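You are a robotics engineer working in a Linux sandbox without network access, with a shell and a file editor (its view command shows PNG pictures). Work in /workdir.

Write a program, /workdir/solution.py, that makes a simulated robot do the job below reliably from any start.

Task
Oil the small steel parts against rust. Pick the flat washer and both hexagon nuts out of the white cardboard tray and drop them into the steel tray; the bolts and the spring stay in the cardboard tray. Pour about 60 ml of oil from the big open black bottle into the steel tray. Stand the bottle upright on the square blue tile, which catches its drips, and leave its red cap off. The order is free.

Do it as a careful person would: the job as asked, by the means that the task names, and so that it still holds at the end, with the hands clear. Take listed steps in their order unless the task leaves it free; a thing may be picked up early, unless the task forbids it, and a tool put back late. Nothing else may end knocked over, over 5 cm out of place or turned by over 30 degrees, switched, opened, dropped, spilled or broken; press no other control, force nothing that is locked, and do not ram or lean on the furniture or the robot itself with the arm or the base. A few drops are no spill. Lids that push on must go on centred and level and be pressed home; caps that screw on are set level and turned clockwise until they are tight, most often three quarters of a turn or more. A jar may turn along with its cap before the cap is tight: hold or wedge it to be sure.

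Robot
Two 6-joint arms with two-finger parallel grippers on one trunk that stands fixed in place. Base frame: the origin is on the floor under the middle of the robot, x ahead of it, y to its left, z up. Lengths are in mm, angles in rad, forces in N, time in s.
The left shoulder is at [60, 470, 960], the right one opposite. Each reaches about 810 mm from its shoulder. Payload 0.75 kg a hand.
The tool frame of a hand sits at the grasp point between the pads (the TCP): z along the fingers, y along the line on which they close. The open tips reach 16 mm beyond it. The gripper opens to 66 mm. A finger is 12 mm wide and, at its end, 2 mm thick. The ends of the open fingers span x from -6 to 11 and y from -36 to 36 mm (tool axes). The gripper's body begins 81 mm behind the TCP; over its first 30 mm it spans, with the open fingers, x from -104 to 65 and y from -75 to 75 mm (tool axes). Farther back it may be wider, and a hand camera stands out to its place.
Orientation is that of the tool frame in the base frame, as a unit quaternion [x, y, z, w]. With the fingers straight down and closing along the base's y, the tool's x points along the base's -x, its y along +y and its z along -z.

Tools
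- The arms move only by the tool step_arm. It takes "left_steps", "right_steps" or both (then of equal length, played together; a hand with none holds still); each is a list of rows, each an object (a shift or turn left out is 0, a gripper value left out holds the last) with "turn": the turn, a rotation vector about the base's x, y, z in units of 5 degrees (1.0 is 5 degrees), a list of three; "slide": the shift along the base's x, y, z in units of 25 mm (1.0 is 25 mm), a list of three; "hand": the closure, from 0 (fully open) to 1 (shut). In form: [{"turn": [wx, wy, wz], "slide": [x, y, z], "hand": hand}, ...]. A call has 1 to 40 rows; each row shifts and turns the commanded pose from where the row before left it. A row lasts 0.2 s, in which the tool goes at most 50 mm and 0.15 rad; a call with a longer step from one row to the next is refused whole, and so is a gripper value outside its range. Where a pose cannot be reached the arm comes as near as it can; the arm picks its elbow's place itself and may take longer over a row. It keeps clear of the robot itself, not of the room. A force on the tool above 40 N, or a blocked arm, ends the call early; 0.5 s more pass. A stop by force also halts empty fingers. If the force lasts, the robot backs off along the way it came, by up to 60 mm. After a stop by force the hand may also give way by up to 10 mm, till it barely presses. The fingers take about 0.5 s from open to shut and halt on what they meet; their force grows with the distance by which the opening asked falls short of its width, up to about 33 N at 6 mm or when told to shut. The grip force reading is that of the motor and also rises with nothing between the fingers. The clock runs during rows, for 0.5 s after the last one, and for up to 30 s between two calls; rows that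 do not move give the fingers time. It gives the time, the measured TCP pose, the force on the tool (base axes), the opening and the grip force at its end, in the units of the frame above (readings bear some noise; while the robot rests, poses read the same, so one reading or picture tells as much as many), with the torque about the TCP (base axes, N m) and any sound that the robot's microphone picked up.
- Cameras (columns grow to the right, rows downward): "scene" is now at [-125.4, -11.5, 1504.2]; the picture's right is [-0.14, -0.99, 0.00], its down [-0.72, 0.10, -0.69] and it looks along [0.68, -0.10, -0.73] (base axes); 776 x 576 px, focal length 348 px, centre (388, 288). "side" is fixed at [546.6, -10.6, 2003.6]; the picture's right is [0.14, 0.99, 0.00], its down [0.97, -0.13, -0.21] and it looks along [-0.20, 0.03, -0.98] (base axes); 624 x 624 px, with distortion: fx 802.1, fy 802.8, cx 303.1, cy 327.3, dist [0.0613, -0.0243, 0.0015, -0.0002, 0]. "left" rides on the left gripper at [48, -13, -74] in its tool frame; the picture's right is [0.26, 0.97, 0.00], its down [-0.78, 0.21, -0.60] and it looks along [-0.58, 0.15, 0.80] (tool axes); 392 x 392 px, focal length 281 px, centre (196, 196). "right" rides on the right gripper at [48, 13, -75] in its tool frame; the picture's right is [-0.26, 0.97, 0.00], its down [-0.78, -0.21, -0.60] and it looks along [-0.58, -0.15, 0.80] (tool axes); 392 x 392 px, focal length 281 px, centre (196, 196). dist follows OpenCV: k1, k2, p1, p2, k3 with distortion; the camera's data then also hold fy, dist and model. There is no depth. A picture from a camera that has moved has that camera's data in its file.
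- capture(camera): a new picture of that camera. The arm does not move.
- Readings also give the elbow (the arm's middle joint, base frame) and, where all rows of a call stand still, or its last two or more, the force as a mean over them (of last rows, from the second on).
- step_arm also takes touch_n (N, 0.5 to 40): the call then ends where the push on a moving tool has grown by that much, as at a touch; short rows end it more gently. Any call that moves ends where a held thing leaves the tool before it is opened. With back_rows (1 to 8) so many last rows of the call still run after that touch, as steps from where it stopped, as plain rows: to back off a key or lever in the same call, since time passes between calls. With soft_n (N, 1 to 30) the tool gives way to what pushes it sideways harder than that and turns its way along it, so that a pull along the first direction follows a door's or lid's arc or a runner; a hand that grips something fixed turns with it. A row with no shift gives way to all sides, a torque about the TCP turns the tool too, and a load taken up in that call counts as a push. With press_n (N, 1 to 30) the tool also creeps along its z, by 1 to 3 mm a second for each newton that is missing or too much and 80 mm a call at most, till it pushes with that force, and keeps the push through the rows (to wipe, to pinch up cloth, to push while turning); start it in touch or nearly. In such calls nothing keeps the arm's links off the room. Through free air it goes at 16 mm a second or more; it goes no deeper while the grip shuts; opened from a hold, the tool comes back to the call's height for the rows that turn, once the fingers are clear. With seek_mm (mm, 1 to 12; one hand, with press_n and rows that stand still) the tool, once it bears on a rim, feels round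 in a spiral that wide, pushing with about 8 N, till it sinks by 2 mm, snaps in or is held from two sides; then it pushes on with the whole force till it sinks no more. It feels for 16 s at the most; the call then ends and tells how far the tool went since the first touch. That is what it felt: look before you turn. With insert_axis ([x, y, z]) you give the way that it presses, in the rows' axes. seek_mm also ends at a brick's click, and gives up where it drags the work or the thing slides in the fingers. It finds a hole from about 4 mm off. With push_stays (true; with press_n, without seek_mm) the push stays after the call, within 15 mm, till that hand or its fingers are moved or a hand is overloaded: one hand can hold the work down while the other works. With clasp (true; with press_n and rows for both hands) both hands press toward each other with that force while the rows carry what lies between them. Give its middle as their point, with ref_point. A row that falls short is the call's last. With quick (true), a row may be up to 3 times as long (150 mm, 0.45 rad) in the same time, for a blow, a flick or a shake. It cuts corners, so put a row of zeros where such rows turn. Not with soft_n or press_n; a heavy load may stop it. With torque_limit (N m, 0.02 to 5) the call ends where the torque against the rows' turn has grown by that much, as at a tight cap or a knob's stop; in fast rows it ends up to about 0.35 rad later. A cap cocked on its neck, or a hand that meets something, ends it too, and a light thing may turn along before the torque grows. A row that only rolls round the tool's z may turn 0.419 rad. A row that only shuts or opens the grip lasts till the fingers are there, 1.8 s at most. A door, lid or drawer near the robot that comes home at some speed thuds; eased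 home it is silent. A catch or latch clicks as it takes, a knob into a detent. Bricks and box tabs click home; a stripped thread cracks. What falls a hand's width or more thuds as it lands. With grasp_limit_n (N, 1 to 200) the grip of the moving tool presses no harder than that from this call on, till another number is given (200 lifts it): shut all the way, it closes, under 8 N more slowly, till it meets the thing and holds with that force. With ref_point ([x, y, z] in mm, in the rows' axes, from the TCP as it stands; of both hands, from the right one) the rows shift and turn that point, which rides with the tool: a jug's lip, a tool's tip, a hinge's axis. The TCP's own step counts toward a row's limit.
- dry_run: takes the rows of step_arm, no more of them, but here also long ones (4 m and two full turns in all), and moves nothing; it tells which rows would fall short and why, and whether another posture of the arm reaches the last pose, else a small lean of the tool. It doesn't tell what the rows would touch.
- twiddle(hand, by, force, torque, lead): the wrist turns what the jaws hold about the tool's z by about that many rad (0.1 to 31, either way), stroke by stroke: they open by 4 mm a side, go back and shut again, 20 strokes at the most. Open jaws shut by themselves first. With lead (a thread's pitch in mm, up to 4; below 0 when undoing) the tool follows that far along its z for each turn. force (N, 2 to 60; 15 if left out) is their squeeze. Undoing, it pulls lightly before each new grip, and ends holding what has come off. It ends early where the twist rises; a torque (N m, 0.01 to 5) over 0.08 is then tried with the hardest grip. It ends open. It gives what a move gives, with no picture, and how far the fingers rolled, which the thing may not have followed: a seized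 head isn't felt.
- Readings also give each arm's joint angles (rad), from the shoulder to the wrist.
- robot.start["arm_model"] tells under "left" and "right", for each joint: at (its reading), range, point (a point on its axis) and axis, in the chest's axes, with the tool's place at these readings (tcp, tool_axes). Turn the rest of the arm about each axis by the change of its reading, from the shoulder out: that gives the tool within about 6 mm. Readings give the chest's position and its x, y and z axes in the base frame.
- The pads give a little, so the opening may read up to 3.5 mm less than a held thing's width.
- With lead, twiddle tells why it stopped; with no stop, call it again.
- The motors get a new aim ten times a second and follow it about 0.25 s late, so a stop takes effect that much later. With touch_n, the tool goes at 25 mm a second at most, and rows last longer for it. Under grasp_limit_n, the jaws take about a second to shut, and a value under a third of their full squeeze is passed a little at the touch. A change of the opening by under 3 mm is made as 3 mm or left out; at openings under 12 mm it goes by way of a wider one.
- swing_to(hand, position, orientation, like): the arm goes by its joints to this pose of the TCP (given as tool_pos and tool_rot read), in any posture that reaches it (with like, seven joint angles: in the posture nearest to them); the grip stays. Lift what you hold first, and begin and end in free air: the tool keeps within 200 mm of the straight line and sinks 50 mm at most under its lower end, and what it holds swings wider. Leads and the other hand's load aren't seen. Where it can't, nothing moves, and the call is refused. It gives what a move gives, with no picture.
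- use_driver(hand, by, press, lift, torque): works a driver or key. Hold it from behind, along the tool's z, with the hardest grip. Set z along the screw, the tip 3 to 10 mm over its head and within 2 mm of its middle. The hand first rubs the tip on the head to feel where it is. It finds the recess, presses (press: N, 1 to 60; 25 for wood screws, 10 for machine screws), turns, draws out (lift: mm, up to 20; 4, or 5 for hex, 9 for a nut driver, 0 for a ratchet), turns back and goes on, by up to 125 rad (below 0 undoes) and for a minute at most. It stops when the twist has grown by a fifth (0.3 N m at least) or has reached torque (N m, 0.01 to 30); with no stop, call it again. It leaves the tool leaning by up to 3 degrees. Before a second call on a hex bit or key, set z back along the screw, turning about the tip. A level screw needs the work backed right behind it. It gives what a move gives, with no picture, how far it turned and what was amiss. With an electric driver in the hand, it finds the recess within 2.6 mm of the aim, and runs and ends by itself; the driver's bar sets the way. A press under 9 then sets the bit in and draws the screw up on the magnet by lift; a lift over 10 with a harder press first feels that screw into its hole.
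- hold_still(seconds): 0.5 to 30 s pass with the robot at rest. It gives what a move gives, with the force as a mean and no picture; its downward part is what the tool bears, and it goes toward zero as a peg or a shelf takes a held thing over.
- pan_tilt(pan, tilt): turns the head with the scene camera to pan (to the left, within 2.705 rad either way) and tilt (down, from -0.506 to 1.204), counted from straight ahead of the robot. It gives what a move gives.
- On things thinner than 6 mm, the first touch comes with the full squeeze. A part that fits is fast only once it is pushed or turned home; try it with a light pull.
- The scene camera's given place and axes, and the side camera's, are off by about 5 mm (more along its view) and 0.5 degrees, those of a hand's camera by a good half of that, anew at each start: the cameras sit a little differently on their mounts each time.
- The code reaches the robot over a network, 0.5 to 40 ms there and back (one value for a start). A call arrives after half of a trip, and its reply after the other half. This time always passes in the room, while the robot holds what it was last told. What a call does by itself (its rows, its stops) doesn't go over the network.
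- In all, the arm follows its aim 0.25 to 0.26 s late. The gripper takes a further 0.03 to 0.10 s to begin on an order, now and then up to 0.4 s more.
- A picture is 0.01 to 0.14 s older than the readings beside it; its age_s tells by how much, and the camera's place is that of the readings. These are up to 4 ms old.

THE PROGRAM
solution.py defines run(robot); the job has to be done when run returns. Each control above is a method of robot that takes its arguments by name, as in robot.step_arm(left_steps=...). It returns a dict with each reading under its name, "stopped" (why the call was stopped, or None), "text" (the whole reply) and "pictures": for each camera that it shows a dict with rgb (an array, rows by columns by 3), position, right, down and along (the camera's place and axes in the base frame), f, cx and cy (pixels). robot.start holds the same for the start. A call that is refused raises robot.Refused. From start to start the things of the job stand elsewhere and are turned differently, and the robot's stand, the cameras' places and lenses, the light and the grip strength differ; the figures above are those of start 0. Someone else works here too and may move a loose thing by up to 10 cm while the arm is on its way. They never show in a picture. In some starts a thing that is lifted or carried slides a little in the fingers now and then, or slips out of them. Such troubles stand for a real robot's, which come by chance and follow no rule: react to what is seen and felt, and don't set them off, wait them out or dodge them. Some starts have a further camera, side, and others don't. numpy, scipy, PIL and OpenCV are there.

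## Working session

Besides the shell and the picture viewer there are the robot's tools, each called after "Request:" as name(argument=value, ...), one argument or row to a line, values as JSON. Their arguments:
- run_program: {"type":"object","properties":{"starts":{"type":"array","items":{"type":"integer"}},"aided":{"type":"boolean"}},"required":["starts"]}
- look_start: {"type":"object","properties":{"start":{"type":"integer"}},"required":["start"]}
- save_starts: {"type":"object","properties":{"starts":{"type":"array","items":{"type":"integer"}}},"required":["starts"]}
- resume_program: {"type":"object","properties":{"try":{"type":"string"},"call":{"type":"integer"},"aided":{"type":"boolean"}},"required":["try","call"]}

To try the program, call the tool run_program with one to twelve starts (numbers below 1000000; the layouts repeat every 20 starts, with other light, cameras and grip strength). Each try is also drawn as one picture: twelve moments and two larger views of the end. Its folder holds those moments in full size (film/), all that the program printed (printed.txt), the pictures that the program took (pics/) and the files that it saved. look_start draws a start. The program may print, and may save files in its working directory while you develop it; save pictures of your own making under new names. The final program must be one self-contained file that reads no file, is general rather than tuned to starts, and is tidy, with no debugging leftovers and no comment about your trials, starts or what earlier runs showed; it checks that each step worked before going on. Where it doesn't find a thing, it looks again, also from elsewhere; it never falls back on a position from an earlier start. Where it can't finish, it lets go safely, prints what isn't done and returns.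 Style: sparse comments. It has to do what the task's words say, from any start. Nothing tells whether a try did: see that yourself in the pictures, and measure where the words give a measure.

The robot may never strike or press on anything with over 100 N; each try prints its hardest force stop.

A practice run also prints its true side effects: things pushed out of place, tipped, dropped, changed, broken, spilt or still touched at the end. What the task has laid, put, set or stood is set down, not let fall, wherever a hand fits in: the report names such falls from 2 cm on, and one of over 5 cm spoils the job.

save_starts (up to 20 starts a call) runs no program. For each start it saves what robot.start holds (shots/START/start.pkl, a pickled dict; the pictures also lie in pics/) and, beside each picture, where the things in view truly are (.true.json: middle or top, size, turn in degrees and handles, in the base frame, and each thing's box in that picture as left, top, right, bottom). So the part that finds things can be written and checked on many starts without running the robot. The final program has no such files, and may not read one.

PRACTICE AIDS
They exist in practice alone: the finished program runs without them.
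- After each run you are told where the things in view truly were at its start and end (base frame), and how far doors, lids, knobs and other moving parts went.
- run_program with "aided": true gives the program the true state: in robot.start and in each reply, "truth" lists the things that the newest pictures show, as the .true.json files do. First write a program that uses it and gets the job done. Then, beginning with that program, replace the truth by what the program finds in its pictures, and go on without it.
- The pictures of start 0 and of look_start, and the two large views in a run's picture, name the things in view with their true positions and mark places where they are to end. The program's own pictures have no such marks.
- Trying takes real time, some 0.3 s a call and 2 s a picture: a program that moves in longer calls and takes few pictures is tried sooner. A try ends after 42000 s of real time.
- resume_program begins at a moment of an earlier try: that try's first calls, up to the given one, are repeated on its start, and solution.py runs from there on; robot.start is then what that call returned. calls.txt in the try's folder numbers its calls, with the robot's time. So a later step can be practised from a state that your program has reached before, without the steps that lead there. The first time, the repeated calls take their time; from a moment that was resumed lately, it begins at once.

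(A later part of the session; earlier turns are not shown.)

Request:
run_program(
  starts=[1201,2302,3403,4504,5605,6706,7807,8908,9009,1112,2216,3319],
)

```text
start 1201: the program ran to its end; ended at 469 s after 367 calls; force stops 0; side effects: none; picture: runs/028_start1201/film.png
truly, at the start (base frame, mm): M10 washer middle [320.0, 129.0, 915.0], turned -83.0 degrees; steel parts tray middle [490.0, 80.0, 973.0], turned 180.0 degrees; M10 nut middle [297.0, 51.0, 918.0], turned -85.0 degrees; M10 nut middle [313.0, 159.0, 918.0], turned -86.0 degrees; motor oil bottle middle [500.0, -184.0, 1021.0], turned 161.0 degrees; wall tile middle [332.0, -167.0, 914.0], turned 168.0 degrees; front catch of the bit case middle [367.0, 338.0, 1166.0], turned to -0.0 degrees (shut 0.0, open 80.0); bit case middle [450.0, 374.0, 1052.0], turned -90.0 degrees; oil filter middle [350.0, 590.0, 945.0], turned -180.0 degrees; bit case lid middle [450.0, 309.0, 1033.0], turned to -0.0 degrees (shut 0.0, open 88.0); rear catch of the bit case middle [533.0, 338.0, 1166.0], turned to -0.0 degrees (shut 0.0, open 80.0); planter trough middle [548.0, -470.0, 985.0], turned -90.0 degrees; threadlock bottle middle [350.0, 700.0, 945.0], turned -180.0 degrees; lid middle [400.0, 260.0, 921.0], turned -180.0 degrees; brake pad middle [470.0, 647.0, 915.0], turned -180.0 degrees; M8 x 40 bolt middle [287.0, 143.0, 921.0], turned -80.0 degrees
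truly, at the end (base frame, mm): M10 washer middle [443.0, 88.0, 955.0], turned -76.0 degrees; steel parts tray middle [487.0, 80.0, 972.0], turned 180.0 degrees; M10 nut middle [405.0, 79.0, 958.0], turned -98.0 degrees; M10 nut middle [404.0, 111.0, 958.0], turned -79.0 degrees; motor oil bottle middle [331.0, -165.0, 1029.0], turned -145.0 degrees; wall tile middle [332.0, -167.0, 914.0], turned 168.0 degrees; front catch of the bit case middle [367.0, 338.0, 1166.0], turned to -0.0 degrees (shut 0.0, open 80.0); bit case middle [450.0, 374.0, 1052.0], turned -90.0 degrees; bit case lid middle [450.0, 309.0, 1033.0], turned to -0.0 degrees (shut 0.0, open 88.0); rear catch of the bit case middle [533.0, 338.0, 1166.0], turned to -0.0 degrees (shut 0.0, open 80.0); M8 x 40 bolt middle [287.0, 141.0, 921.0], turned -80.0 degrees; lid middle [400.0, 260.0, 921.0], turned -180.0 degrees; planter trough middle [548.0, -470.0, 985.0], turned -90.0 degrees; M8 x 40 bolt middle [295.0, 87.0, 921.0], turned -80.0 degrees; 30 mm spring middle [320.0, 85.0, 921.0], turned -86.0 degrees; M8 x 30 bolt middle [451.0, 129.0, 961.0], turned 177.0 degrees
truly, parts that move: front catch of the bit case turns from 0 (shut) to 80 (open) degrees: -0 at the start, -0 to -0 on the way, -0 at the end; bit case lid turns from 0 (shut) to 88 (open) degrees: -0 at the start, -0 to -0 on the way, -0 at the end; rear catch of the bit case turns from 0 (shut) to 80 (open) degrees: -0 at the start, -0 to -0 on the way, -0 at the end; far bench drawer slides from 0 (shut) to 416 (open) mm: 0 at the start, 0 to 0 on the way, 0 at the end; stickered bench drawer slides from 0 (shut) to 416 (open) mm: 0 at the start, 0 to 0 on the way, 0 at the end

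start 2302: the program ran to its end; ended at 461 s after 378 calls; force stops 0; side effects: none; picture: runs/028_start2302/film.png
truly, at the start (base frame, mm): M10 washer middle [320.0, 129.0, 915.0], turned -83.0 degrees; steel parts tray middle [490.0, 80.0, 973.0], turned 180.0 degrees; M10 nut middle [297.0, 51.0, 918.0], turned -85.0 degrees; M10 nut middle [313.0, 159.0, 918.0], turned -86.0 degrees; motor oil bottle middle [479.0, -160.0, 1021.0], turned -139.0 degrees; wall tile middle [306.0, -177.0, 914.0], turned -177.0 degrees; front catch of the bit case middle [367.0, 338.0, 1166.0], turned to -0.0 degrees (shut 0.0, open 80.0); M8 x 40 bolt middle [287.0, 143.0, 921.0], turned -80.0 degrees; M8 x 40 bolt middle [295.0, 89.0, 921.0], turned -80.0 degrees; 30 mm spring middle [319.0, 93.0, 921.0], turned -88.0 degrees; cardboard parts tray middle [330.0, 80.0, 930.0], turned -84.0 degrees; M6 x 20 bolt middle [299.0, 20.0, 920.0], turned -81.0 degrees; planter trough middle [548.0, -470.0, 985.0], turned -90.0 degrees; M8 x 30 bolt middle [453.0, 129.0, 962.0], turned 177.0 degrees; bit case lid middle [450.0, 309.0, 1033.0], turned to -0.0 degrees (shut 0.0, open 88.0); lid middle [400.0, 260.0, 921.0], turned -180.0 degrees
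truly, at the end (base frame, mm): M10 washer middle [443.0, 88.0, 955.0], turned -76.0 degrees; steel parts tray middle [487.0, 79.0, 972.0], turned -180.0 degrees; M10 nut middle [398.0, 111.0, 958.0], turned -85.0 degrees; M10 nut middle [403.0, 79.0, 958.0], turned -105.0 degrees; motor oil bottle middle [306.0, -174.0, 1029.0], turned -145.0 degrees; wall tile middle [306.0, -177.0, 914.0], turned -177.0 degrees; front catch of the bit case middle [367.0, 338.0, 1166.0], turned to -0.0 degrees (shut 0.0, open 80.0); bit case lid middle [450.0, 309.0, 1033.0], turned to -0.0 degrees (shut 0.0, open 88.0); bit case middle [450.0, 374.0, 1052.0], turned -90.0 degrees; rear catch of the bit case middle [533.0, 338.0, 1166.0], turned to -0.0 degrees (shut 0.0, open 80.0); M8 x 40 bolt middle [288.0, 140.0, 921.0], turned -80.0 degrees; lid middle [400.0, 260.0, 921.0], turned -180.0 degrees; planter trough middle [548.0, -470.0, 985.0], turned -90.0 degrees; M8 x 40 bolt middle [296.0, 89.0, 921.0], turned -81.0 degrees; 30 mm spring middle [321.0, 85.0, 921.0], turned -87.0 degrees; oil filter middle [350.0, 590.0, 945.0], turned -180.0 degrees
truly, parts that move: front catch of the bit case turns from 0 (shut) to 80 (open) degrees: -0 at the start, -0 to -0 on the way, -0 at the end; bit case lid turns from 0 (shut) to 88 (open) degrees: -0 at the start, -0 to -0 on the way, -0 at the end; rear catch of the bit case turns from 0 (shut) to 80 (open) degrees: -0 at the start, -0 to -0 on the way, -0 at the end; far bench drawer slides from 0 (shut) to 416 (open) mm: 0 at the start, 0 to 0 on the way, 0 at the end; stickered bench drawer slides from 0 (shut) to 416 (open) mm: 0 at the start, 0 to 0 on the way, 0 at the end

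start 3403: the program ran to its end; ended at 462 s after 370 calls; force stops 0; side effects: none; picture: runs/028_start3403/film.png
truly, at the start (base frame, mm): M10 washer middle [320.0, 129.0, 915.0], turned -83.0 degrees; steel parts tray middle [490.0, 80.0, 973.0], turned 180.0 degrees; M10 nut middle [297.0, 51.0, 918.0], turned -85.0 degrees; M10 nut middle [313.0, 159.0, 918.0], turned -86.0 degrees; motor oil bottle middle [511.0, -106.0, 1021.0], turned -72.0 degrees; wall tile middle [346.0, -198.0, 914.0], turned 169.0 degrees; front catch of the bit case middle [367.0, 338.0, 1166.0], turned to -0.0 degrees (shut 0.0, open 80.0); bit case middle [450.0, 374.0, 1052.0], turned -90.0 degrees; oil filter middle [350.0, 590.0, 945.0], turned -180.0 degrees; bit case lid middle [450.0, 309.0, 1033.0], turned to -0.0 degrees (shut 0.0, open 88.0); rear catch of the bit case middle [533.0, 338.0, 1166.0], turned to -0.0 degrees (shut 0.0, open 80.0); planter trough middle [548.0, -470.0, 985.0], turned -90.0 degrees; threadlock bottle middle [350.0, 700.0, 945.0], turned -180.0 degrees; lid middle [400.0, 260.0, 921.0], turned -180.0 degrees; brake pad middle [470.0, 647.0, 915.0], turned -180.0 degrees; M8 x 40 bolt middle [287.0, 143.0, 921.0], turned -80.0 degrees
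truly, at the end (base frame, mm): M10 washer middle [441.0, 89.0, 955.0], turned -81.0 degrees; steel parts tray middle [488.0, 79.0, 972.0], turned -180.0 degrees; M10 nut middle [397.0, 106.0, 958.0], turned -92.0 degrees; M10 nut middle [405.0, 78.0, 958.0], turned -94.0 degrees; motor oil bottle middle [340.0, -197.0, 1029.0], turned -150.0 degrees; wall tile middle [346.0, -198.0, 914.0], turned 169.0 degrees; front catch of the bit case middle [367.0, 338.0, 1166.0], turned to -0.0 degrees (shut 0.0, open 80.0); bit case middle [450.0, 374.0, 1052.0], turned -90.0 degrees; bit case lid middle [450.0, 309.0, 1033.0], turned to -0.0 degrees (shut 0.0, open 88.0); rear catch of the bit case middle [533.0, 338.0, 1166.0], turned to -0.0 degrees (shut 0.0, open 80.0); lid middle [400.0, 260.0, 921.0], turned -180.0 degrees; M8 x 40 bolt middle [288.0, 139.0, 921.0], turned -80.0 degrees; planter trough middle [548.0, -470.0, 985.0], turned -90.0 degrees; M8 x 40 bolt middle [297.0, 87.0, 921.0], turned -81.0 degrees; oil filter middle [350.0, 590.0, 945.0], turned -180.0 degrees; 30 mm spring middle [320.0, 77.0, 921.0], turned -89.0 degrees
truly, parts that move: front catch of the bit case turns from 0 (shut) to 80 (open) degrees: -0 at the start, -0 to -0 on the way, -0 at the end; bit case lid turns from 0 (shut) to 88 (open) degrees: -0 at the start, -0 to -0 on the way, -0 at the end; rear catch of the bit case turns from 0 (shut) to 80 (open) degrees: -0 at the start, -0 to -0 on the way, -0 at the end; far bench drawer slides from 0 (shut) to 416 (open) mm: 0 at the start, 0 to 0 on the way, 0 at the end; stickered bench drawer slides from 0 (shut) to 416 (open) mm: 0 at the start, 0 to 0 on the way, 0 at the end

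start 4504: the program ran to its end; ended at 448 s after 356 calls; force stops 0; side effects: none; picture: runs/028_start4504/film.png
truly, at the start (base frame, mm): M10 washer middle [320.0, 179.0, 915.0], turned -83.0 degrees; steel parts tray middle [490.0, 130.0, 973.0], turned 180.0 degrees; M10 nut middle [297.0, 101.0, 918.0], turned -85.0 degrees; M10 nut middle [313.0, 209.0, 918.0], turned -86.0 degrees; motor oil bottle middle [537.0, -149.0, 1021.0], turned -31.0 degrees; wall tile middle [327.0, -161.0, 914.0], turned 4.0 degrees; front catch of the bit case middle [367.0, 388.0, 1166.0], turned to -0.0 degrees (shut 0.0, open 80.0); M8 x 40 bolt middle [287.0, 193.0, 921.0], turned -80.0 degrees; bit case lid middle [450.0, 359.0, 1033.0], turned to -0.0 degrees (shut 0.0, open 88.0); M8 x 40 bolt middle [295.0, 139.0, 921.0], turned -80.0 degrees; 30 mm spring middle [319.0, 143.0, 921.0], turned -88.0 degrees; cardboard parts tray middle [330.0, 130.0, 930.0], turned -84.0 degrees; M8 x 30 bolt middle [453.0, 179.0, 962.0], turned 177.0 degrees; rear catch of the bit case middle [533.0, 388.0, 1166.0], turned to -0.0 degrees (shut 0.0, open 80.0); planter trough middle [548.0, -420.0, 985.0], turned -90.0 degrees; M6 x 20 bolt middle [299.0, 70.0, 920.0], turned -81.0 degrees
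truly, at the end (base frame, mm): M10 washer middle [442.0, 140.0, 955.0], turned -74.0 degrees; steel parts tray middle [487.0, 130.0, 972.0], turned -180.0 degrees; M10 nut middle [401.0, 129.0, 958.0], turned -89.0 degrees; M10 nut middle [403.0, 160.0, 958.0], turned -95.0 degrees; motor oil bottle middle [323.0, -160.0, 1029.0], turned 34.0 degrees; wall tile middle [327.0, -161.0, 914.0], turned 4.0 degrees; front catch of the bit case middle [367.0, 388.0, 1166.0], turned to -0.0 degrees (shut 0.0, open 80.0); bit case lid middle [450.0, 359.0, 1033.0], turned to -0.0 degrees (shut 0.0, open 88.0); bit case middle [450.0, 424.0, 1052.0], turned -90.0 degrees; rear catch of the bit case middle [533.0, 388.0, 1166.0], turned to -0.0 degrees (shut 0.0, open 80.0); M8 x 40 bolt middle [287.0, 191.0, 921.0], turned -79.0 degrees; lid middle [400.0, 310.0, 921.0], turned -180.0 degrees; M8 x 40 bolt middle [296.0, 138.0, 921.0], turned -81.0 degrees; 30 mm spring middle [320.0, 134.0, 921.0], turned -87.0 degrees; planter trough middle [548.0, -420.0, 985.0], turned -90.0 degrees; cardboard parts tray middle [331.0, 127.0, 930.0], turned -84.0 degrees
truly, parts that move: front catch of the bit case turns from 0 (shut) to 80 (open) degrees: -0 at the start, -0 to -0 on the way, -0 at the end; bit case lid turns from 0 (shut) to 88 (open) degrees: -0 at the start, -0 to -0 on the way, -0 at the end; rear catch of the bit case turns from 0 (shut) to 80 (open) degrees: -0 at the start, -0 to -0 on the way, -0 at the end; far bench drawer slides from 0 (shut) to 416 (open) mm: 0 at the start, 0 to 0 on the way, 0 at the end; stickered bench drawer slides from 0 (shut) to 416 (open) mm: 0 at the start, 0 to 0 on the way, 0 at the end

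start 5605: the program ran to its end; ended at 453 s after 356 calls; force stops 0; side effects: none; picture: runs/028_start5605/film.png
truly, at the start (base frame, mm): M10 washer middle [320.0, 179.0, 915.0], turned -83.0 degrees; steel parts tray middle [490.0, 130.0, 973.0], turned 180.0 degrees; M10 nut middle [297.0, 101.0, 918.0], turned -85.0 degrees; M10 nut middle [313.0, 209.0, 918.0], turned -86.0 degrees; motor oil bottle middle [493.0, -70.0, 1021.0], turned -86.0 degrees; wall tile middle [313.0, -128.0, 914.0], turned 76.0 degrees; front catch of the bit case middle [367.0, 388.0, 1166.0], turned to -0.0 degrees (shut 0.0, open 80.0); M8 x 40 bolt middle [287.0, 193.0, 921.0], turned -80.0 degrees; bit case lid middle [450.0, 359.0, 1033.0], turned to -0.0 degrees (shut 0.0, open 88.0); M8 x 40 bolt middle [295.0, 139.0, 921.0], turned -80.0 degrees; 30 mm spring middle [319.0, 143.0, 921.0], turned -88.0 degrees; cardboard parts tray middle [330.0, 130.0, 930.0], turned -84.0 degrees; M8 x 30 bolt middle [453.0, 179.0, 962.0], turned 177.0 degrees; rear catch of the bit case middle [533.0, 388.0, 1166.0], turned to -0.0 degrees (shut 0.0, open 80.0); planter trough middle [548.0, -420.0, 985.0], turned -90.0 degrees; M6 x 20 bolt middle [299.0, 70.0, 920.0], turned -81.0 degrees
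truly, at the end (base frame, mm): M10 washer middle [440.0, 139.0, 955.0], turned -74.0 degrees; steel parts tray middle [487.0, 130.0, 972.0], turned 180.0 degrees; M10 nut middle [399.0, 162.0, 958.0], turned -83.0 degrees; M10 nut middle [402.0, 132.0, 958.0], turned -104.0 degrees; motor oil bottle middle [309.0, -125.0, 1029.0], turned -141.0 degrees; wall tile middle [313.0, -128.0, 914.0], turned 76.0 degrees; front catch of the bit case middle [367.0, 388.0, 1166.0], turned to -0.0 degrees (shut 0.0, open 80.0); bit case lid middle [450.0, 359.0, 1033.0], turned to -0.0 degrees (shut 0.0, open 88.0); bit case middle [450.0, 424.0, 1052.0], turned -90.0 degrees; rear catch of the bit case middle [533.0, 388.0, 1166.0], turned to -0.0 degrees (shut 0.0, open 80.0); lid middle [400.0, 310.0, 921.0], turned -180.0 degrees; 30 mm spring middle [320.0, 134.0, 921.0], turned -87.0 degrees; planter trough middle [548.0, -420.0, 985.0], turned -90.0 degrees; cardboard parts tray middle [330.0, 129.0, 930.0], turned -84.0 degrees; M8 x 30 bolt middle [451.0, 179.0, 961.0], turned 177.0 degrees
truly, parts that move: front catch of the bit case turns from 0 (shut) to 80 (open) degrees: -0 at the start, -0 to -0 on the way, -0 at the end; bit case lid turns from 0 (shut) to 88 (open) degrees: -0 at the start, -0 to -0 on the way, -0 at the end; rear catch of the bit case turns from 0 (shut) to 80 (open) degrees: -0 at the start, -0 to -0 on the way, -0 at the end; far bench drawer slides from 0 (shut) to 416 (open) mm: 0 at the start, 0 to 0 on the way, 0 at the end; stickered bench drawer slides from 0 (shut) to 416 (open) mm: 0 at the start, 0 to 0 on the way, 0 at the end

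start 6706: the program ran to its end; ended at 508 s after 406 calls; force stops 0; side effects: none; picture: runs/028_start6706/film.png
truly, at the start (base frame, mm): M10 washer middle [320.0, 129.0, 915.0], turned -83.0 degrees; steel parts tray middle [490.0, 80.0, 973.0], turned 180.0 degrees; M10 nut middle [297.0, 51.0, 918.0], turned -85.0 degrees; M10 nut middle [313.0, 159.0, 918.0], turned -86.0 degrees; motor oil bottle middle [541.0, -194.0, 1021.0], turned 76.0 degrees; wall tile middle [322.0, -220.0, 914.0], turned -163.0 degrees; front catch of the bit case middle [367.0, 338.0, 1166.0], turned to -0.0 degrees (shut 0.0, open 80.0); bit case middle [450.0, 374.0, 1052.0], turned -90.0 degrees; bit case lid middle [450.0, 309.0, 1033.0], turned to -0.0 degrees (shut 0.0, open 88.0); oil filter middle [350.0, 590.0, 945.0], turned -180.0 degrees; rear catch of the bit case middle [533.0, 338.0, 1166.0], turned to -0.0 degrees (shut 0.0, open 80.0); planter trough middle [548.0, -470.0, 985.0], turned -90.0 degrees; threadlock bottle middle [350.0, 700.0, 945.0], turned -180.0 degrees; lid middle [400.0, 260.0, 921.0], turned -180.0 degrees; brake pad middle [470.0, 647.0, 915.0], turned -180.0 degrees; M8 x 40 bolt middle [287.0, 143.0, 921.0], turned -80.0 degrees
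truly, at the end (base frame, mm): M10 washer middle [437.0, 85.0, 955.0], turned -81.0 degrees; steel parts tray middle [488.0, 80.0, 972.0], turned 180.0 degrees; M10 nut middle [400.0, 107.0, 958.0], turned -91.0 degrees; M10 nut middle [405.0, 80.0, 958.0], turned -93.0 degrees; motor oil bottle middle [323.0, -217.0, 1029.0], turned 30.0 degrees; wall tile middle [322.0, -220.0, 914.0], turned -163.0 degrees; front catch of the bit case middle [367.0, 338.0, 1166.0], turned to -0.0 degrees (shut 0.0, open 80.0); bit case middle [450.0, 374.0, 1052.0], turned -90.0 degrees; bit case lid middle [450.0, 309.0, 1033.0], turned to -0.0 degrees (shut 0.0, open 88.0); rear catch of the bit case middle [533.0, 338.0, 1166.0], turned to -0.0 degrees (shut 0.0, open 80.0); M8 x 40 bolt middle [287.0, 142.0, 921.0], turned -80.0 degrees; lid middle [400.0, 260.0, 921.0], turned -180.0 degrees; planter trough middle [548.0, -470.0, 985.0], turned -90.0 degrees; M8 x 40 bolt middle [295.0, 92.0, 921.0], turned -81.0 degrees; oil filter middle [350.0, 590.0, 945.0], turned -180.0 degrees; 30 mm spring middle [317.0, 83.0, 921.0], turned -92.0 degrees
truly, parts that move: front catch of the bit case turns from 0 (shut) to 80 (open) degrees: -0 at the start, -0 to -0 on the way, -0 at the end; bit case lid turns from 0 (shut) to 88 (open) degrees: -0 at the start, -0 to -0 on the way, -0 at the end; rear catch of the bit case turns from 0 (shut) to 80 (open) degrees: -0 at the start, -0 to -0 on the way, -0 at the end; far bench drawer slides from 0 (shut) to 416 (open) mm: 0 at the start, 0 to 0 on the way, 0 at the end; stickered bench drawer slides from 0 (shut) to 416 (open) mm: 0 at the start, 0 to 0 on the way, 0 at the end

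start 7807: the program ran to its end; ended at 563 s after 421 calls; force stops 0; side effects: none; picture: runs/028_start7807/film.png
truly, at the start (base frame, mm): M10 washer middle [320.0, 129.0, 915.0], turned -83.0 degrees; steel parts tray middle [490.0, 80.0, 973.0], turned 180.0 degrees; M10 nut middle [297.0, 51.0, 918.0], turned -85.0 degrees; M10 nut middle [313.0, 159.0, 918.0], turned -86.0 degrees; motor oil bottle middle [550.0, -181.0, 1021.0], turned -67.0 degrees; wall tile middle [325.0, -144.0, 914.0], turned 73.0 degrees; front catch of the bit case middle [367.0, 338.0, 1166.0], turned to -0.0 degrees (shut 0.0, open 80.0); bit case middle [450.0, 374.0, 1052.0], turned -90.0 degrees; oil filter middle [350.0, 590.0, 945.0], turned -180.0 degrees; bit case lid middle [450.0, 309.0, 1033.0], turned to -0.0 degrees (shut 0.0, open 88.0); rear catch of the bit case middle [533.0, 338.0, 1166.0], turned to -0.0 degrees (shut 0.0, open 80.0); planter trough middle [548.0, -470.0, 985.0], turned -90.0 degrees; threadlock bottle middle [350.0, 700.0, 945.0], turned -180.0 degrees; lid middle [400.0, 260.0, 921.0], turned -180.0 degrees; brake pad middle [470.0, 647.0, 915.0], turned -180.0 degrees; M8 x 40 bolt middle [287.0, 143.0, 921.0], turned -80.0 degrees
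truly, at the end (base frame, mm): M10 washer middle [444.0, 87.0, 955.0], turned -75.0 degrees; steel parts tray middle [487.0, 80.0, 972.0], turned 180.0 degrees; M10 nut middle [399.0, 111.0, 958.0], turned -84.0 degrees; M10 nut middle [407.0, 81.0, 958.0], turned -82.0 degrees; motor oil bottle middle [317.0, -143.0, 1029.0], turned -138.0 degrees; wall tile middle [325.0, -144.0, 914.0], turned 73.0 degrees; front catch of the bit case middle [367.0, 338.0, 1166.0], turned to -0.0 degrees (shut 0.0, open 80.0); bit case lid middle [450.0, 309.0, 1033.0], turned to -0.0 degrees (shut 0.0, open 88.0); bit case middle [450.0, 374.0, 1052.0], turned -90.0 degrees; rear catch of the bit case middle [533.0, 338.0, 1166.0], turned to -0.0 degrees (shut 0.0, open 80.0); M8 x 40 bolt middle [287.0, 141.0, 921.0], turned -79.0 degrees; lid middle [400.0, 260.0, 921.0], turned -180.0 degrees; planter trough middle [548.0, -470.0, 985.0], turned -90.0 degrees; M8 x 40 bolt middle [295.0, 88.0, 921.0], turned -81.0 degrees; 30 mm spring middle [320.0, 84.0, 921.0], turned -87.0 degrees; oil filter middle [350.0, 590.0, 945.0], turned -180.0 degrees
truly, parts that move: front catch of the bit case turns from 0 (shut) to 80 (open) degrees: -0 at the start, -0 to -0 on the way, -0 at the end; bit case lid turns from 0 (shut) to 88 (open) degrees: -0 at the start, -0 to -0 on the way, -0 at the end; rear catch of the bit case turns from 0 (shut) to 80 (open) degrees: -0 at the start, -0 to -0 on the way, -0 at the end; far bench drawer slides from 0 (shut) to 416 (open) mm: 0 at the start, 0 to 0 on the way, 0 at the end; stickered bench drawer slides from 0 (shut) to 416 (open) mm: 0 at the start, 0 to 0 on the way, 0 at the end

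start 8908: the program ran to its end; ended at 490 s after 384 calls; force stops 0; side effects: none; picture: runs/028_start8908/film.png
truly, at the start (base frame, mm): M10 washer middle [320.0, 129.0, 915.0], turned -83.0 degrees; steel parts tray middle [490.0, 80.0, 973.0], turned 180.0 degrees; M10 nut middle [297.0, 51.0, 918.0], turned -85.0 degrees; M10 nut middle [313.0, 159.0, 918.0], turned -86.0 degrees; motor oil bottle middle [513.0, -154.0, 1021.0], turned -72.0 degrees; wall tile middle [353.0, -182.0, 914.0], turned -179.0 degrees; front catch of the bit case middle [367.0, 338.0, 1166.0], turned to -0.0 degrees (shut 0.0, open 80.0); M8 x 40 bolt middle [287.0, 143.0, 921.0], turned -80.0 degrees; M8 x 40 bolt middle [295.0, 89.0, 921.0], turned -80.0 degrees; 30 mm spring middle [319.0, 93.0, 921.0], turned -88.0 degrees; cardboard parts tray middle [330.0, 80.0, 930.0], turned -84.0 degrees; bit case lid middle [450.0, 309.0, 1033.0], turned to -0.0 degrees (shut 0.0, open 88.0); M6 x 20 bolt middle [299.0, 20.0, 920.0], turned -81.0 degrees; M8 x 30 bolt middle [453.0, 129.0, 962.0], turned 177.0 degrees; planter trough middle [548.0, -470.0, 985.0], turned -90.0 degrees; lid middle [400.0, 260.0, 921.0], turned -180.0 degrees
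truly, at the end (base frame, mm): M10 washer middle [435.0, 84.0, 955.0], turned -76.0 degrees; steel parts tray middle [486.0, 78.0, 972.0], turned -179.0 degrees; M10 nut middle [400.0, 74.0, 958.0], turned -89.0 degrees; M10 nut middle [397.0, 109.0, 958.0], turned -95.0 degrees; motor oil bottle middle [350.0, -180.0, 1029.0], turned -151.0 degrees; wall tile middle [353.0, -182.0, 914.0], turned -179.0 degrees; front catch of the bit case middle [367.0, 338.0, 1166.0], turned to -0.0 degrees (shut 0.0, open 80.0); bit case middle [450.0, 374.0, 1052.0], turned -90.0 degrees; bit case lid middle [450.0, 309.0, 1033.0], turned to -0.0 degrees (shut 0.0, open 88.0); rear catch of the bit case middle [533.0, 338.0, 1166.0], turned to -0.0 degrees (shut 0.0, open 80.0); lid middle [400.0, 260.0, 921.0], turned -180.0 degrees; M8 x 40 bolt middle [289.0, 135.0, 921.0], turned -80.0 degrees; planter trough middle [548.0, -470.0, 985.0], turned -90.0 degrees; M8 x 40 bolt middle [296.0, 83.0, 921.0], turned -79.0 degrees; oil filter middle [350.0, 590.0, 945.0], turned -180.0 degrees; M8 x 30 bolt middle [449.0, 127.0, 961.0], turned 178.0 degrees
truly, parts that move: front catch of the bit case turns from 0 (shut) to 80 (open) degrees: -0 at the start, -0 to -0 on the way, -0 at the end; bit case lid turns from 0 (shut) to 88 (open) degrees: -0 at the start, -0 to -0 on the way, -0 at the end; rear catch of the bit case turns from 0 (shut) to 80 (open) degrees: -0 at the start, -0 to -0 on the way, -0 at the end; far bench drawer slides from 0 (shut) to 416 (open) mm: 0 at the start, 0 to 0 on the way, 0 at the end; stickered bench drawer slides from 0 (shut) to 416 (open) mm: 0 at the start, 0 to 0 on the way, 0 at the end

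start 9009: the program ran to its end; ended at 465 s after 380 calls; force stops 0; side effects: none; picture: runs/028_start9009/film.png
truly, at the start (base frame, mm): M10 washer middle [320.0, 179.0, 915.0], turned -83.0 degrees; steel parts tray middle [490.0, 130.0, 973.0], turned 180.0 degrees; M10 nut middle [297.0, 101.0, 918.0], turned -85.0 degrees; M10 nut middle [313.0, 209.0, 918.0], turned -86.0 degrees; motor oil bottle middle [503.0, -65.0, 1021.0], turned 168.0 degrees; wall tile middle [317.0, -157.0, 914.0], turned -170.0 degrees; front catch of the bit case middle [367.0, 388.0, 1166.0], turned to -0.0 degrees (shut 0.0, open 80.0); M8 x 40 bolt middle [295.0, 139.0, 921.0], turned -80.0 degrees; M8 x 40 bolt middle [287.0, 193.0, 921.0], turned -80.0 degrees; 30 mm spring middle [319.0, 143.0, 921.0], turned -88.0 degrees; cardboard parts tray middle [330.0, 130.0, 930.0], turned -84.0 degrees; M6 x 20 bolt middle [299.0, 70.0, 920.0], turned -81.0 degrees; M8 x 30 bolt middle [453.0, 179.0, 962.0], turned 177.0 degrees; planter trough middle [548.0, -420.0, 985.0], turned -90.0 degrees; bit case lid middle [450.0, 359.0, 1033.0], turned to -0.0 degrees (shut 0.0, open 88.0); 42 mm ball bearing middle [497.0, 163.0, 961.0], turned 177.0 degrees
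truly, at the end (base frame, mm): M10 washer middle [438.0, 142.0, 955.0], turned -76.0 degrees; steel parts tray middle [487.0, 130.0, 972.0], turned 180.0 degrees; M10 nut middle [400.0, 127.0, 958.0], turned -70.0 degrees; M10 nut middle [400.0, 164.0, 958.0], turned -102.0 degrees; motor oil bottle middle [313.0, -156.0, 1030.0], turned -144.0 degrees; wall tile middle [317.0, -157.0, 914.0], turned -170.0 degrees; front catch of the bit case middle [367.0, 388.0, 1166.0], turned to -0.0 degrees (shut 0.0, open 80.0); bit case lid middle [450.0, 359.0, 1033.0], turned to -0.0 degrees (shut 0.0, open 88.0); bit case middle [450.0, 424.0, 1052.0], turned -90.0 degrees; rear catch of the bit case middle [533.0, 388.0, 1166.0], turned to -0.0 degrees (shut 0.0, open 80.0); M8 x 40 bolt middle [288.0, 190.0, 921.0], turned -80.0 degrees; lid middle [400.0, 310.0, 921.0], turned -180.0 degrees; M8 x 40 bolt middle [296.0, 137.0, 921.0], turned -81.0 degrees; 30 mm spring middle [321.0, 134.0, 921.0], turned -87.0 degrees; planter trough middle [548.0, -420.0, 985.0], turned -90.0 degrees; cardboard parts tray middle [331.0, 127.0, 930.0], turned -84.0 degrees
truly, parts that move: front catch of the bit case turns from 0 (shut) to 80 (open) degrees: -0 at the start, -0 to -0 on the way, -0 at the end; bit case lid turns from 0 (shut) to 88 (open) degrees: -0 at the start, -0 to -0 on the way, -0 at the end; rear catch of the bit case turns from 0 (shut) to 80 (open) degrees: -0 at the start, -0 to -0 on the way, -0 at the end; far bench drawer slides from 0 (shut) to 416 (open) mm: 0 at the start, 0 to 0 on the way, 0 at the end; stickered bench drawer slides from 0 (shut) to 416 (open) mm: 0 at the start, 0 to 0 on the way, 0 at the end

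start 1112: the program ran to its end; ended at 458 s after 353 calls; force stops 0; side effects: none; picture: runs/028_start1112/film.png
truly, at the start (base frame, mm): M10 washer middle [320.0, 129.0, 915.0], turned -83.0 degrees; steel parts tray middle [490.0, 80.0, 973.0], turned 180.0 degrees; M10 nut middle [297.0, 51.0, 918.0], turned -85.0 degrees; M10 nut middle [313.0, 159.0, 918.0], turned -86.0 degrees; motor oil bottle middle [600.0, -166.0, 1021.0], turned -33.0 degrees; wall tile middle [315.0, -234.0, 914.0], turned 85.0 degrees; front catch of the bit case middle [367.0, 338.0, 1166.0], turned to -0.0 degrees (shut 0.0, open 80.0); bit case middle [450.0, 374.0, 1052.0], turned -90.0 degrees; bit case lid middle [450.0, 309.0, 1033.0], turned to -0.0 degrees (shut 0.0, open 88.0); oil filter middle [350.0, 590.0, 945.0], turned -180.0 degrees; rear catch of the bit case middle [533.0, 338.0, 1166.0], turned to -0.0 degrees (shut 0.0, open 80.0); planter trough middle [548.0, -470.0, 985.0], turned -90.0 degrees; threadlock bottle middle [350.0, 700.0, 945.0], turned -180.0 degrees; lid middle [400.0, 260.0, 921.0], turned -180.0 degrees; brake pad middle [470.0, 647.0, 915.0], turned -180.0 degrees; M8 x 40 bolt middle [287.0, 143.0, 921.0], turned -80.0 degrees
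truly, at the end (base frame, mm): M10 washer middle [443.0, 88.0, 955.0], turned -75.0 degrees; steel parts tray middle [487.0, 80.0, 972.0], turned 180.0 degrees; M10 nut middle [401.0, 109.0, 958.0], turned -90.0 degrees; M10 nut middle [405.0, 79.0, 958.0], turned -94.0 degrees; motor oil bottle middle [312.0, -230.0, 1029.0], turned 27.0 degrees; wall tile middle [315.0, -234.0, 914.0], turned 85.0 degrees; front catch of the bit case middle [367.0, 338.0, 1166.0], turned to -0.0 degrees (shut 0.0, open 80.0); bit case middle [450.0, 374.0, 1052.0], turned -90.0 degrees; bit case lid middle [450.0, 309.0, 1033.0], turned to -0.0 degrees (shut 0.0, open 88.0); rear catch of the bit case middle [533.0, 338.0, 1166.0], turned to -0.0 degrees (shut 0.0, open 80.0); M8 x 40 bolt middle [289.0, 140.0, 921.0], turned -80.0 degrees; lid middle [400.0, 260.0, 921.0], turned -180.0 degrees; planter trough middle [548.0, -470.0, 985.0], turned -90.0 degrees; M8 x 40 bolt middle [297.0, 89.0, 921.0], turned -81.0 degrees; oil filter middle [350.0, 590.0, 945.0], turned -180.0 degrees; 30 mm spring middle [322.0, 83.0, 921.0], turned -86.0 degrees
truly, parts that move: front catch of the bit case turns from 0 (shut) to 80 (open) degrees: -0 at the start, -0 to -0 on the way, -0 at the end; bit case lid turns from 0 (shut) to 88 (open) degrees: -0 at the start, -0 to -0 on the way, -0 at the end; rear catch of the bit case turns from 0 (shut) to 80 (open) degrees: -0 at the start, -0 to -0 on the way, -0 at the end; far bench drawer slides from 0 (shut) to 416 (open) mm: 0 at the start, 0 to 0 on the way, 0 at the end; stickered bench drawer slides from 0 (shut) to 416 (open) mm: 0 at the start, 0 to 0 on the way, 0 at the end

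start 2216: the program ran to its end; ended at 452 s after 354 calls; force stops 0; side effects: none; picture: runs/028_start2216/film.png
truly, at the start (base frame, mm): M10 washer middle [320.0, 129.0, 915.0], turned -83.0 degrees; steel parts tray middle [490.0, 80.0, 973.0], turned 180.0 degrees; M10 nut middle [297.0, 51.0, 918.0], turned -85.0 degrees; M10 nut middle [313.0, 159.0, 918.0], turned -86.0 degrees; motor oil bottle middle [529.0, -217.0, 1021.0], turned -5.0 degrees; wall tile middle [324.0, -226.0, 914.0], turned -104.0 degrees; front catch of the bit case middle [367.0, 338.0, 1166.0], turned to -0.0 degrees (shut 0.0, open 80.0); bit case middle [450.0, 374.0, 1052.0], turned -90.0 degrees; bit case lid middle [450.0, 309.0, 1033.0], turned to -0.0 degrees (shut 0.0, open 88.0); oil filter middle [350.0, 590.0, 945.0], turned -180.0 degrees; rear catch of the bit case middle [533.0, 338.0, 1166.0], turned to -0.0 degrees (shut 0.0, open 80.0); planter trough middle [548.0, -470.0, 985.0], turned -90.0 degrees; threadlock bottle middle [350.0, 700.0, 945.0], turned -180.0 degrees; lid middle [400.0, 260.0, 921.0], turned -180.0 degrees; brake pad middle [470.0, 647.0, 915.0], turned -180.0 degrees; M8 x 40 bolt middle [287.0, 143.0, 921.0], turned -80.0 degrees
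truly, at the end (base frame, mm): M10 washer middle [441.0, 85.0, 955.0], turned -80.0 degrees; steel parts tray middle [487.0, 80.0, 972.0], turned 180.0 degrees; M10 nut middle [404.0, 78.0, 958.0], turned -91.0 degrees; M10 nut middle [403.0, 111.0, 958.0], turned -95.0 degrees; motor oil bottle middle [320.0, -225.0, 1029.0], turned 32.0 degrees; wall tile middle [324.0, -226.0, 914.0], turned -104.0 degrees; front catch of the bit case middle [367.0, 338.0, 1166.0], turned to -0.0 degrees (shut 0.0, open 80.0); bit case middle [450.0, 374.0, 1052.0], turned -90.0 degrees; bit case lid middle [450.0, 309.0, 1033.0], turned to -0.0 degrees (shut 0.0, open 88.0); rear catch of the bit case middle [533.0, 338.0, 1166.0], turned to -0.0 degrees (shut 0.0, open 80.0); M8 x 40 bolt middle [287.0, 141.0, 921.0], turned -79.0 degrees; lid middle [400.0, 260.0, 921.0], turned -180.0 degrees; planter trough middle [548.0, -470.0, 985.0], turned -90.0 degrees; M8 x 40 bolt middle [296.0, 91.0, 921.0], turned -81.0 degrees; oil filter middle [350.0, 590.0, 945.0], turned -180.0 degrees; 30 mm spring middle [319.0, 83.0, 921.0], turned -88.0 degrees
truly, parts that move: front catch of the bit case turns from 0 (shut) to 80 (open) degrees: -0 at the start, -0 to -0 on the way, -0 at the end; bit case lid turns from 0 (shut) to 88 (open) degrees: -0 at the start, -0 to -0 on the way, -0 at the end; rear catch of the bit case turns from 0 (shut) to 80 (open) degrees: -0 at the start, -0 to -0 on the way, -0 at the end; far bench drawer slides from 0 (shut) to 416 (open) mm: 0 at the start, 0 to 0 on the way, 0 at the end; stickered bench drawer slides from 0 (shut) to 416 (open) mm: 0 at the start, 0 to 0 on the way, 0 at the end

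start 3319: the program ran to its end; ended at 456 s after 355 calls; force stops 0; side effects: none; picture: runs/028_start3319/film.png
truly, at the start (base frame, mm): M10 washer middle [320.0, 129.0, 915.0], turned -83.0 degrees; steel parts tray middle [490.0, 80.0, 973.0], turned 180.0 degrees; M10 nut middle [297.0, 51.0, 918.0], turned -85.0 degrees; M10 nut middle [313.0, 159.0, 918.0], turned -86.0 degrees; motor oil bottle middle [523.0, -176.0, 1021.0], turned -38.0 degrees; wall tile middle [318.0, -203.0, 914.0], turned -23.0 degrees; front catch of the bit case middle [367.0, 338.0, 1166.0], turned to -0.0 degrees (shut 0.0, open 80.0); M8 x 40 bolt middle [287.0, 143.0, 921.0], turned -80.0 degrees; M8 x 40 bolt middle [295.0, 89.0, 921.0], turned -80.0 degrees; 30 mm spring middle [319.0, 93.0, 921.0], turned -88.0 degrees; cardboard parts tray middle [330.0, 80.0, 930.0], turned -84.0 degrees; M6 x 20 bolt middle [299.0, 20.0, 920.0], turned -81.0 degrees; bit case lid middle [450.0, 309.0, 1033.0], turned to -0.0 degrees (shut 0.0, open 88.0); M8 x 30 bolt middle [453.0, 129.0, 962.0], turned 177.0 degrees; planter trough middle [548.0, -470.0, 985.0], turned -90.0 degrees; lid middle [400.0, 260.0, 921.0], turned -180.0 degrees
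truly, at the end (base frame, mm): M10 washer middle [441.0, 89.0, 955.0], turned -75.0 degrees; steel parts tray middle [487.0, 80.0, 972.0], turned 180.0 degrees; M10 nut middle [400.0, 79.0, 958.0], turned -88.0 degrees; M10 nut middle [400.0, 114.0, 958.0], turned -97.0 degrees; motor oil bottle middle [318.0, -200.0, 1029.0], turned 32.0 degrees; wall tile middle [318.0, -203.0, 914.0], turned -23.0 degrees; front catch of the bit case middle [367.0, 338.0, 1166.0], turned to -0.0 degrees (shut 0.0, open 80.0); bit case middle [450.0, 374.0, 1052.0], turned -90.0 degrees; bit case lid middle [450.0, 309.0, 1033.0], turned to -0.0 degrees (shut 0.0, open 88.0); rear catch of the bit case middle [533.0, 338.0, 1166.0], turned to -0.0 degrees (shut 0.0, open 80.0); lid middle [400.0, 260.0, 921.0], turned -180.0 degrees; M8 x 40 bolt middle [287.0, 141.0, 921.0], turned -80.0 degrees; planter trough middle [548.0, -470.0, 985.0], turned -90.0 degrees; M8 x 40 bolt middle [296.0, 90.0, 921.0], turned -81.0 degrees; oil filter middle [350.0, 590.0, 945.0], turned -180.0 degrees; 30 mm spring middle [320.0, 86.0, 921.0], turned -88.0 degrees
truly, parts that move: front catch of the bit case turns from 0 (shut) to 80 (open) degrees: -0 at the start, -0 to -0 on the way, -0 at the end; bit case lid turns from 0 (shut) to 88 (open) degrees: -0 at the start, -0 to -0 on the way, -0 at the end; rear catch of the bit case turns from 0 (shut) to 80 (open) degrees: -0 at the start, -0 to -0 on the way, -0 at the end; far bench drawer slides from 0 (shut) to 416 (open) mm: 0 at the start, 0 to 0 on the way, 0 at the end; stickered bench drawer slides from 0 (shut) to 416 (open) mm: 0 at the start, 0 to 0 on the way, 0 at the end
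```

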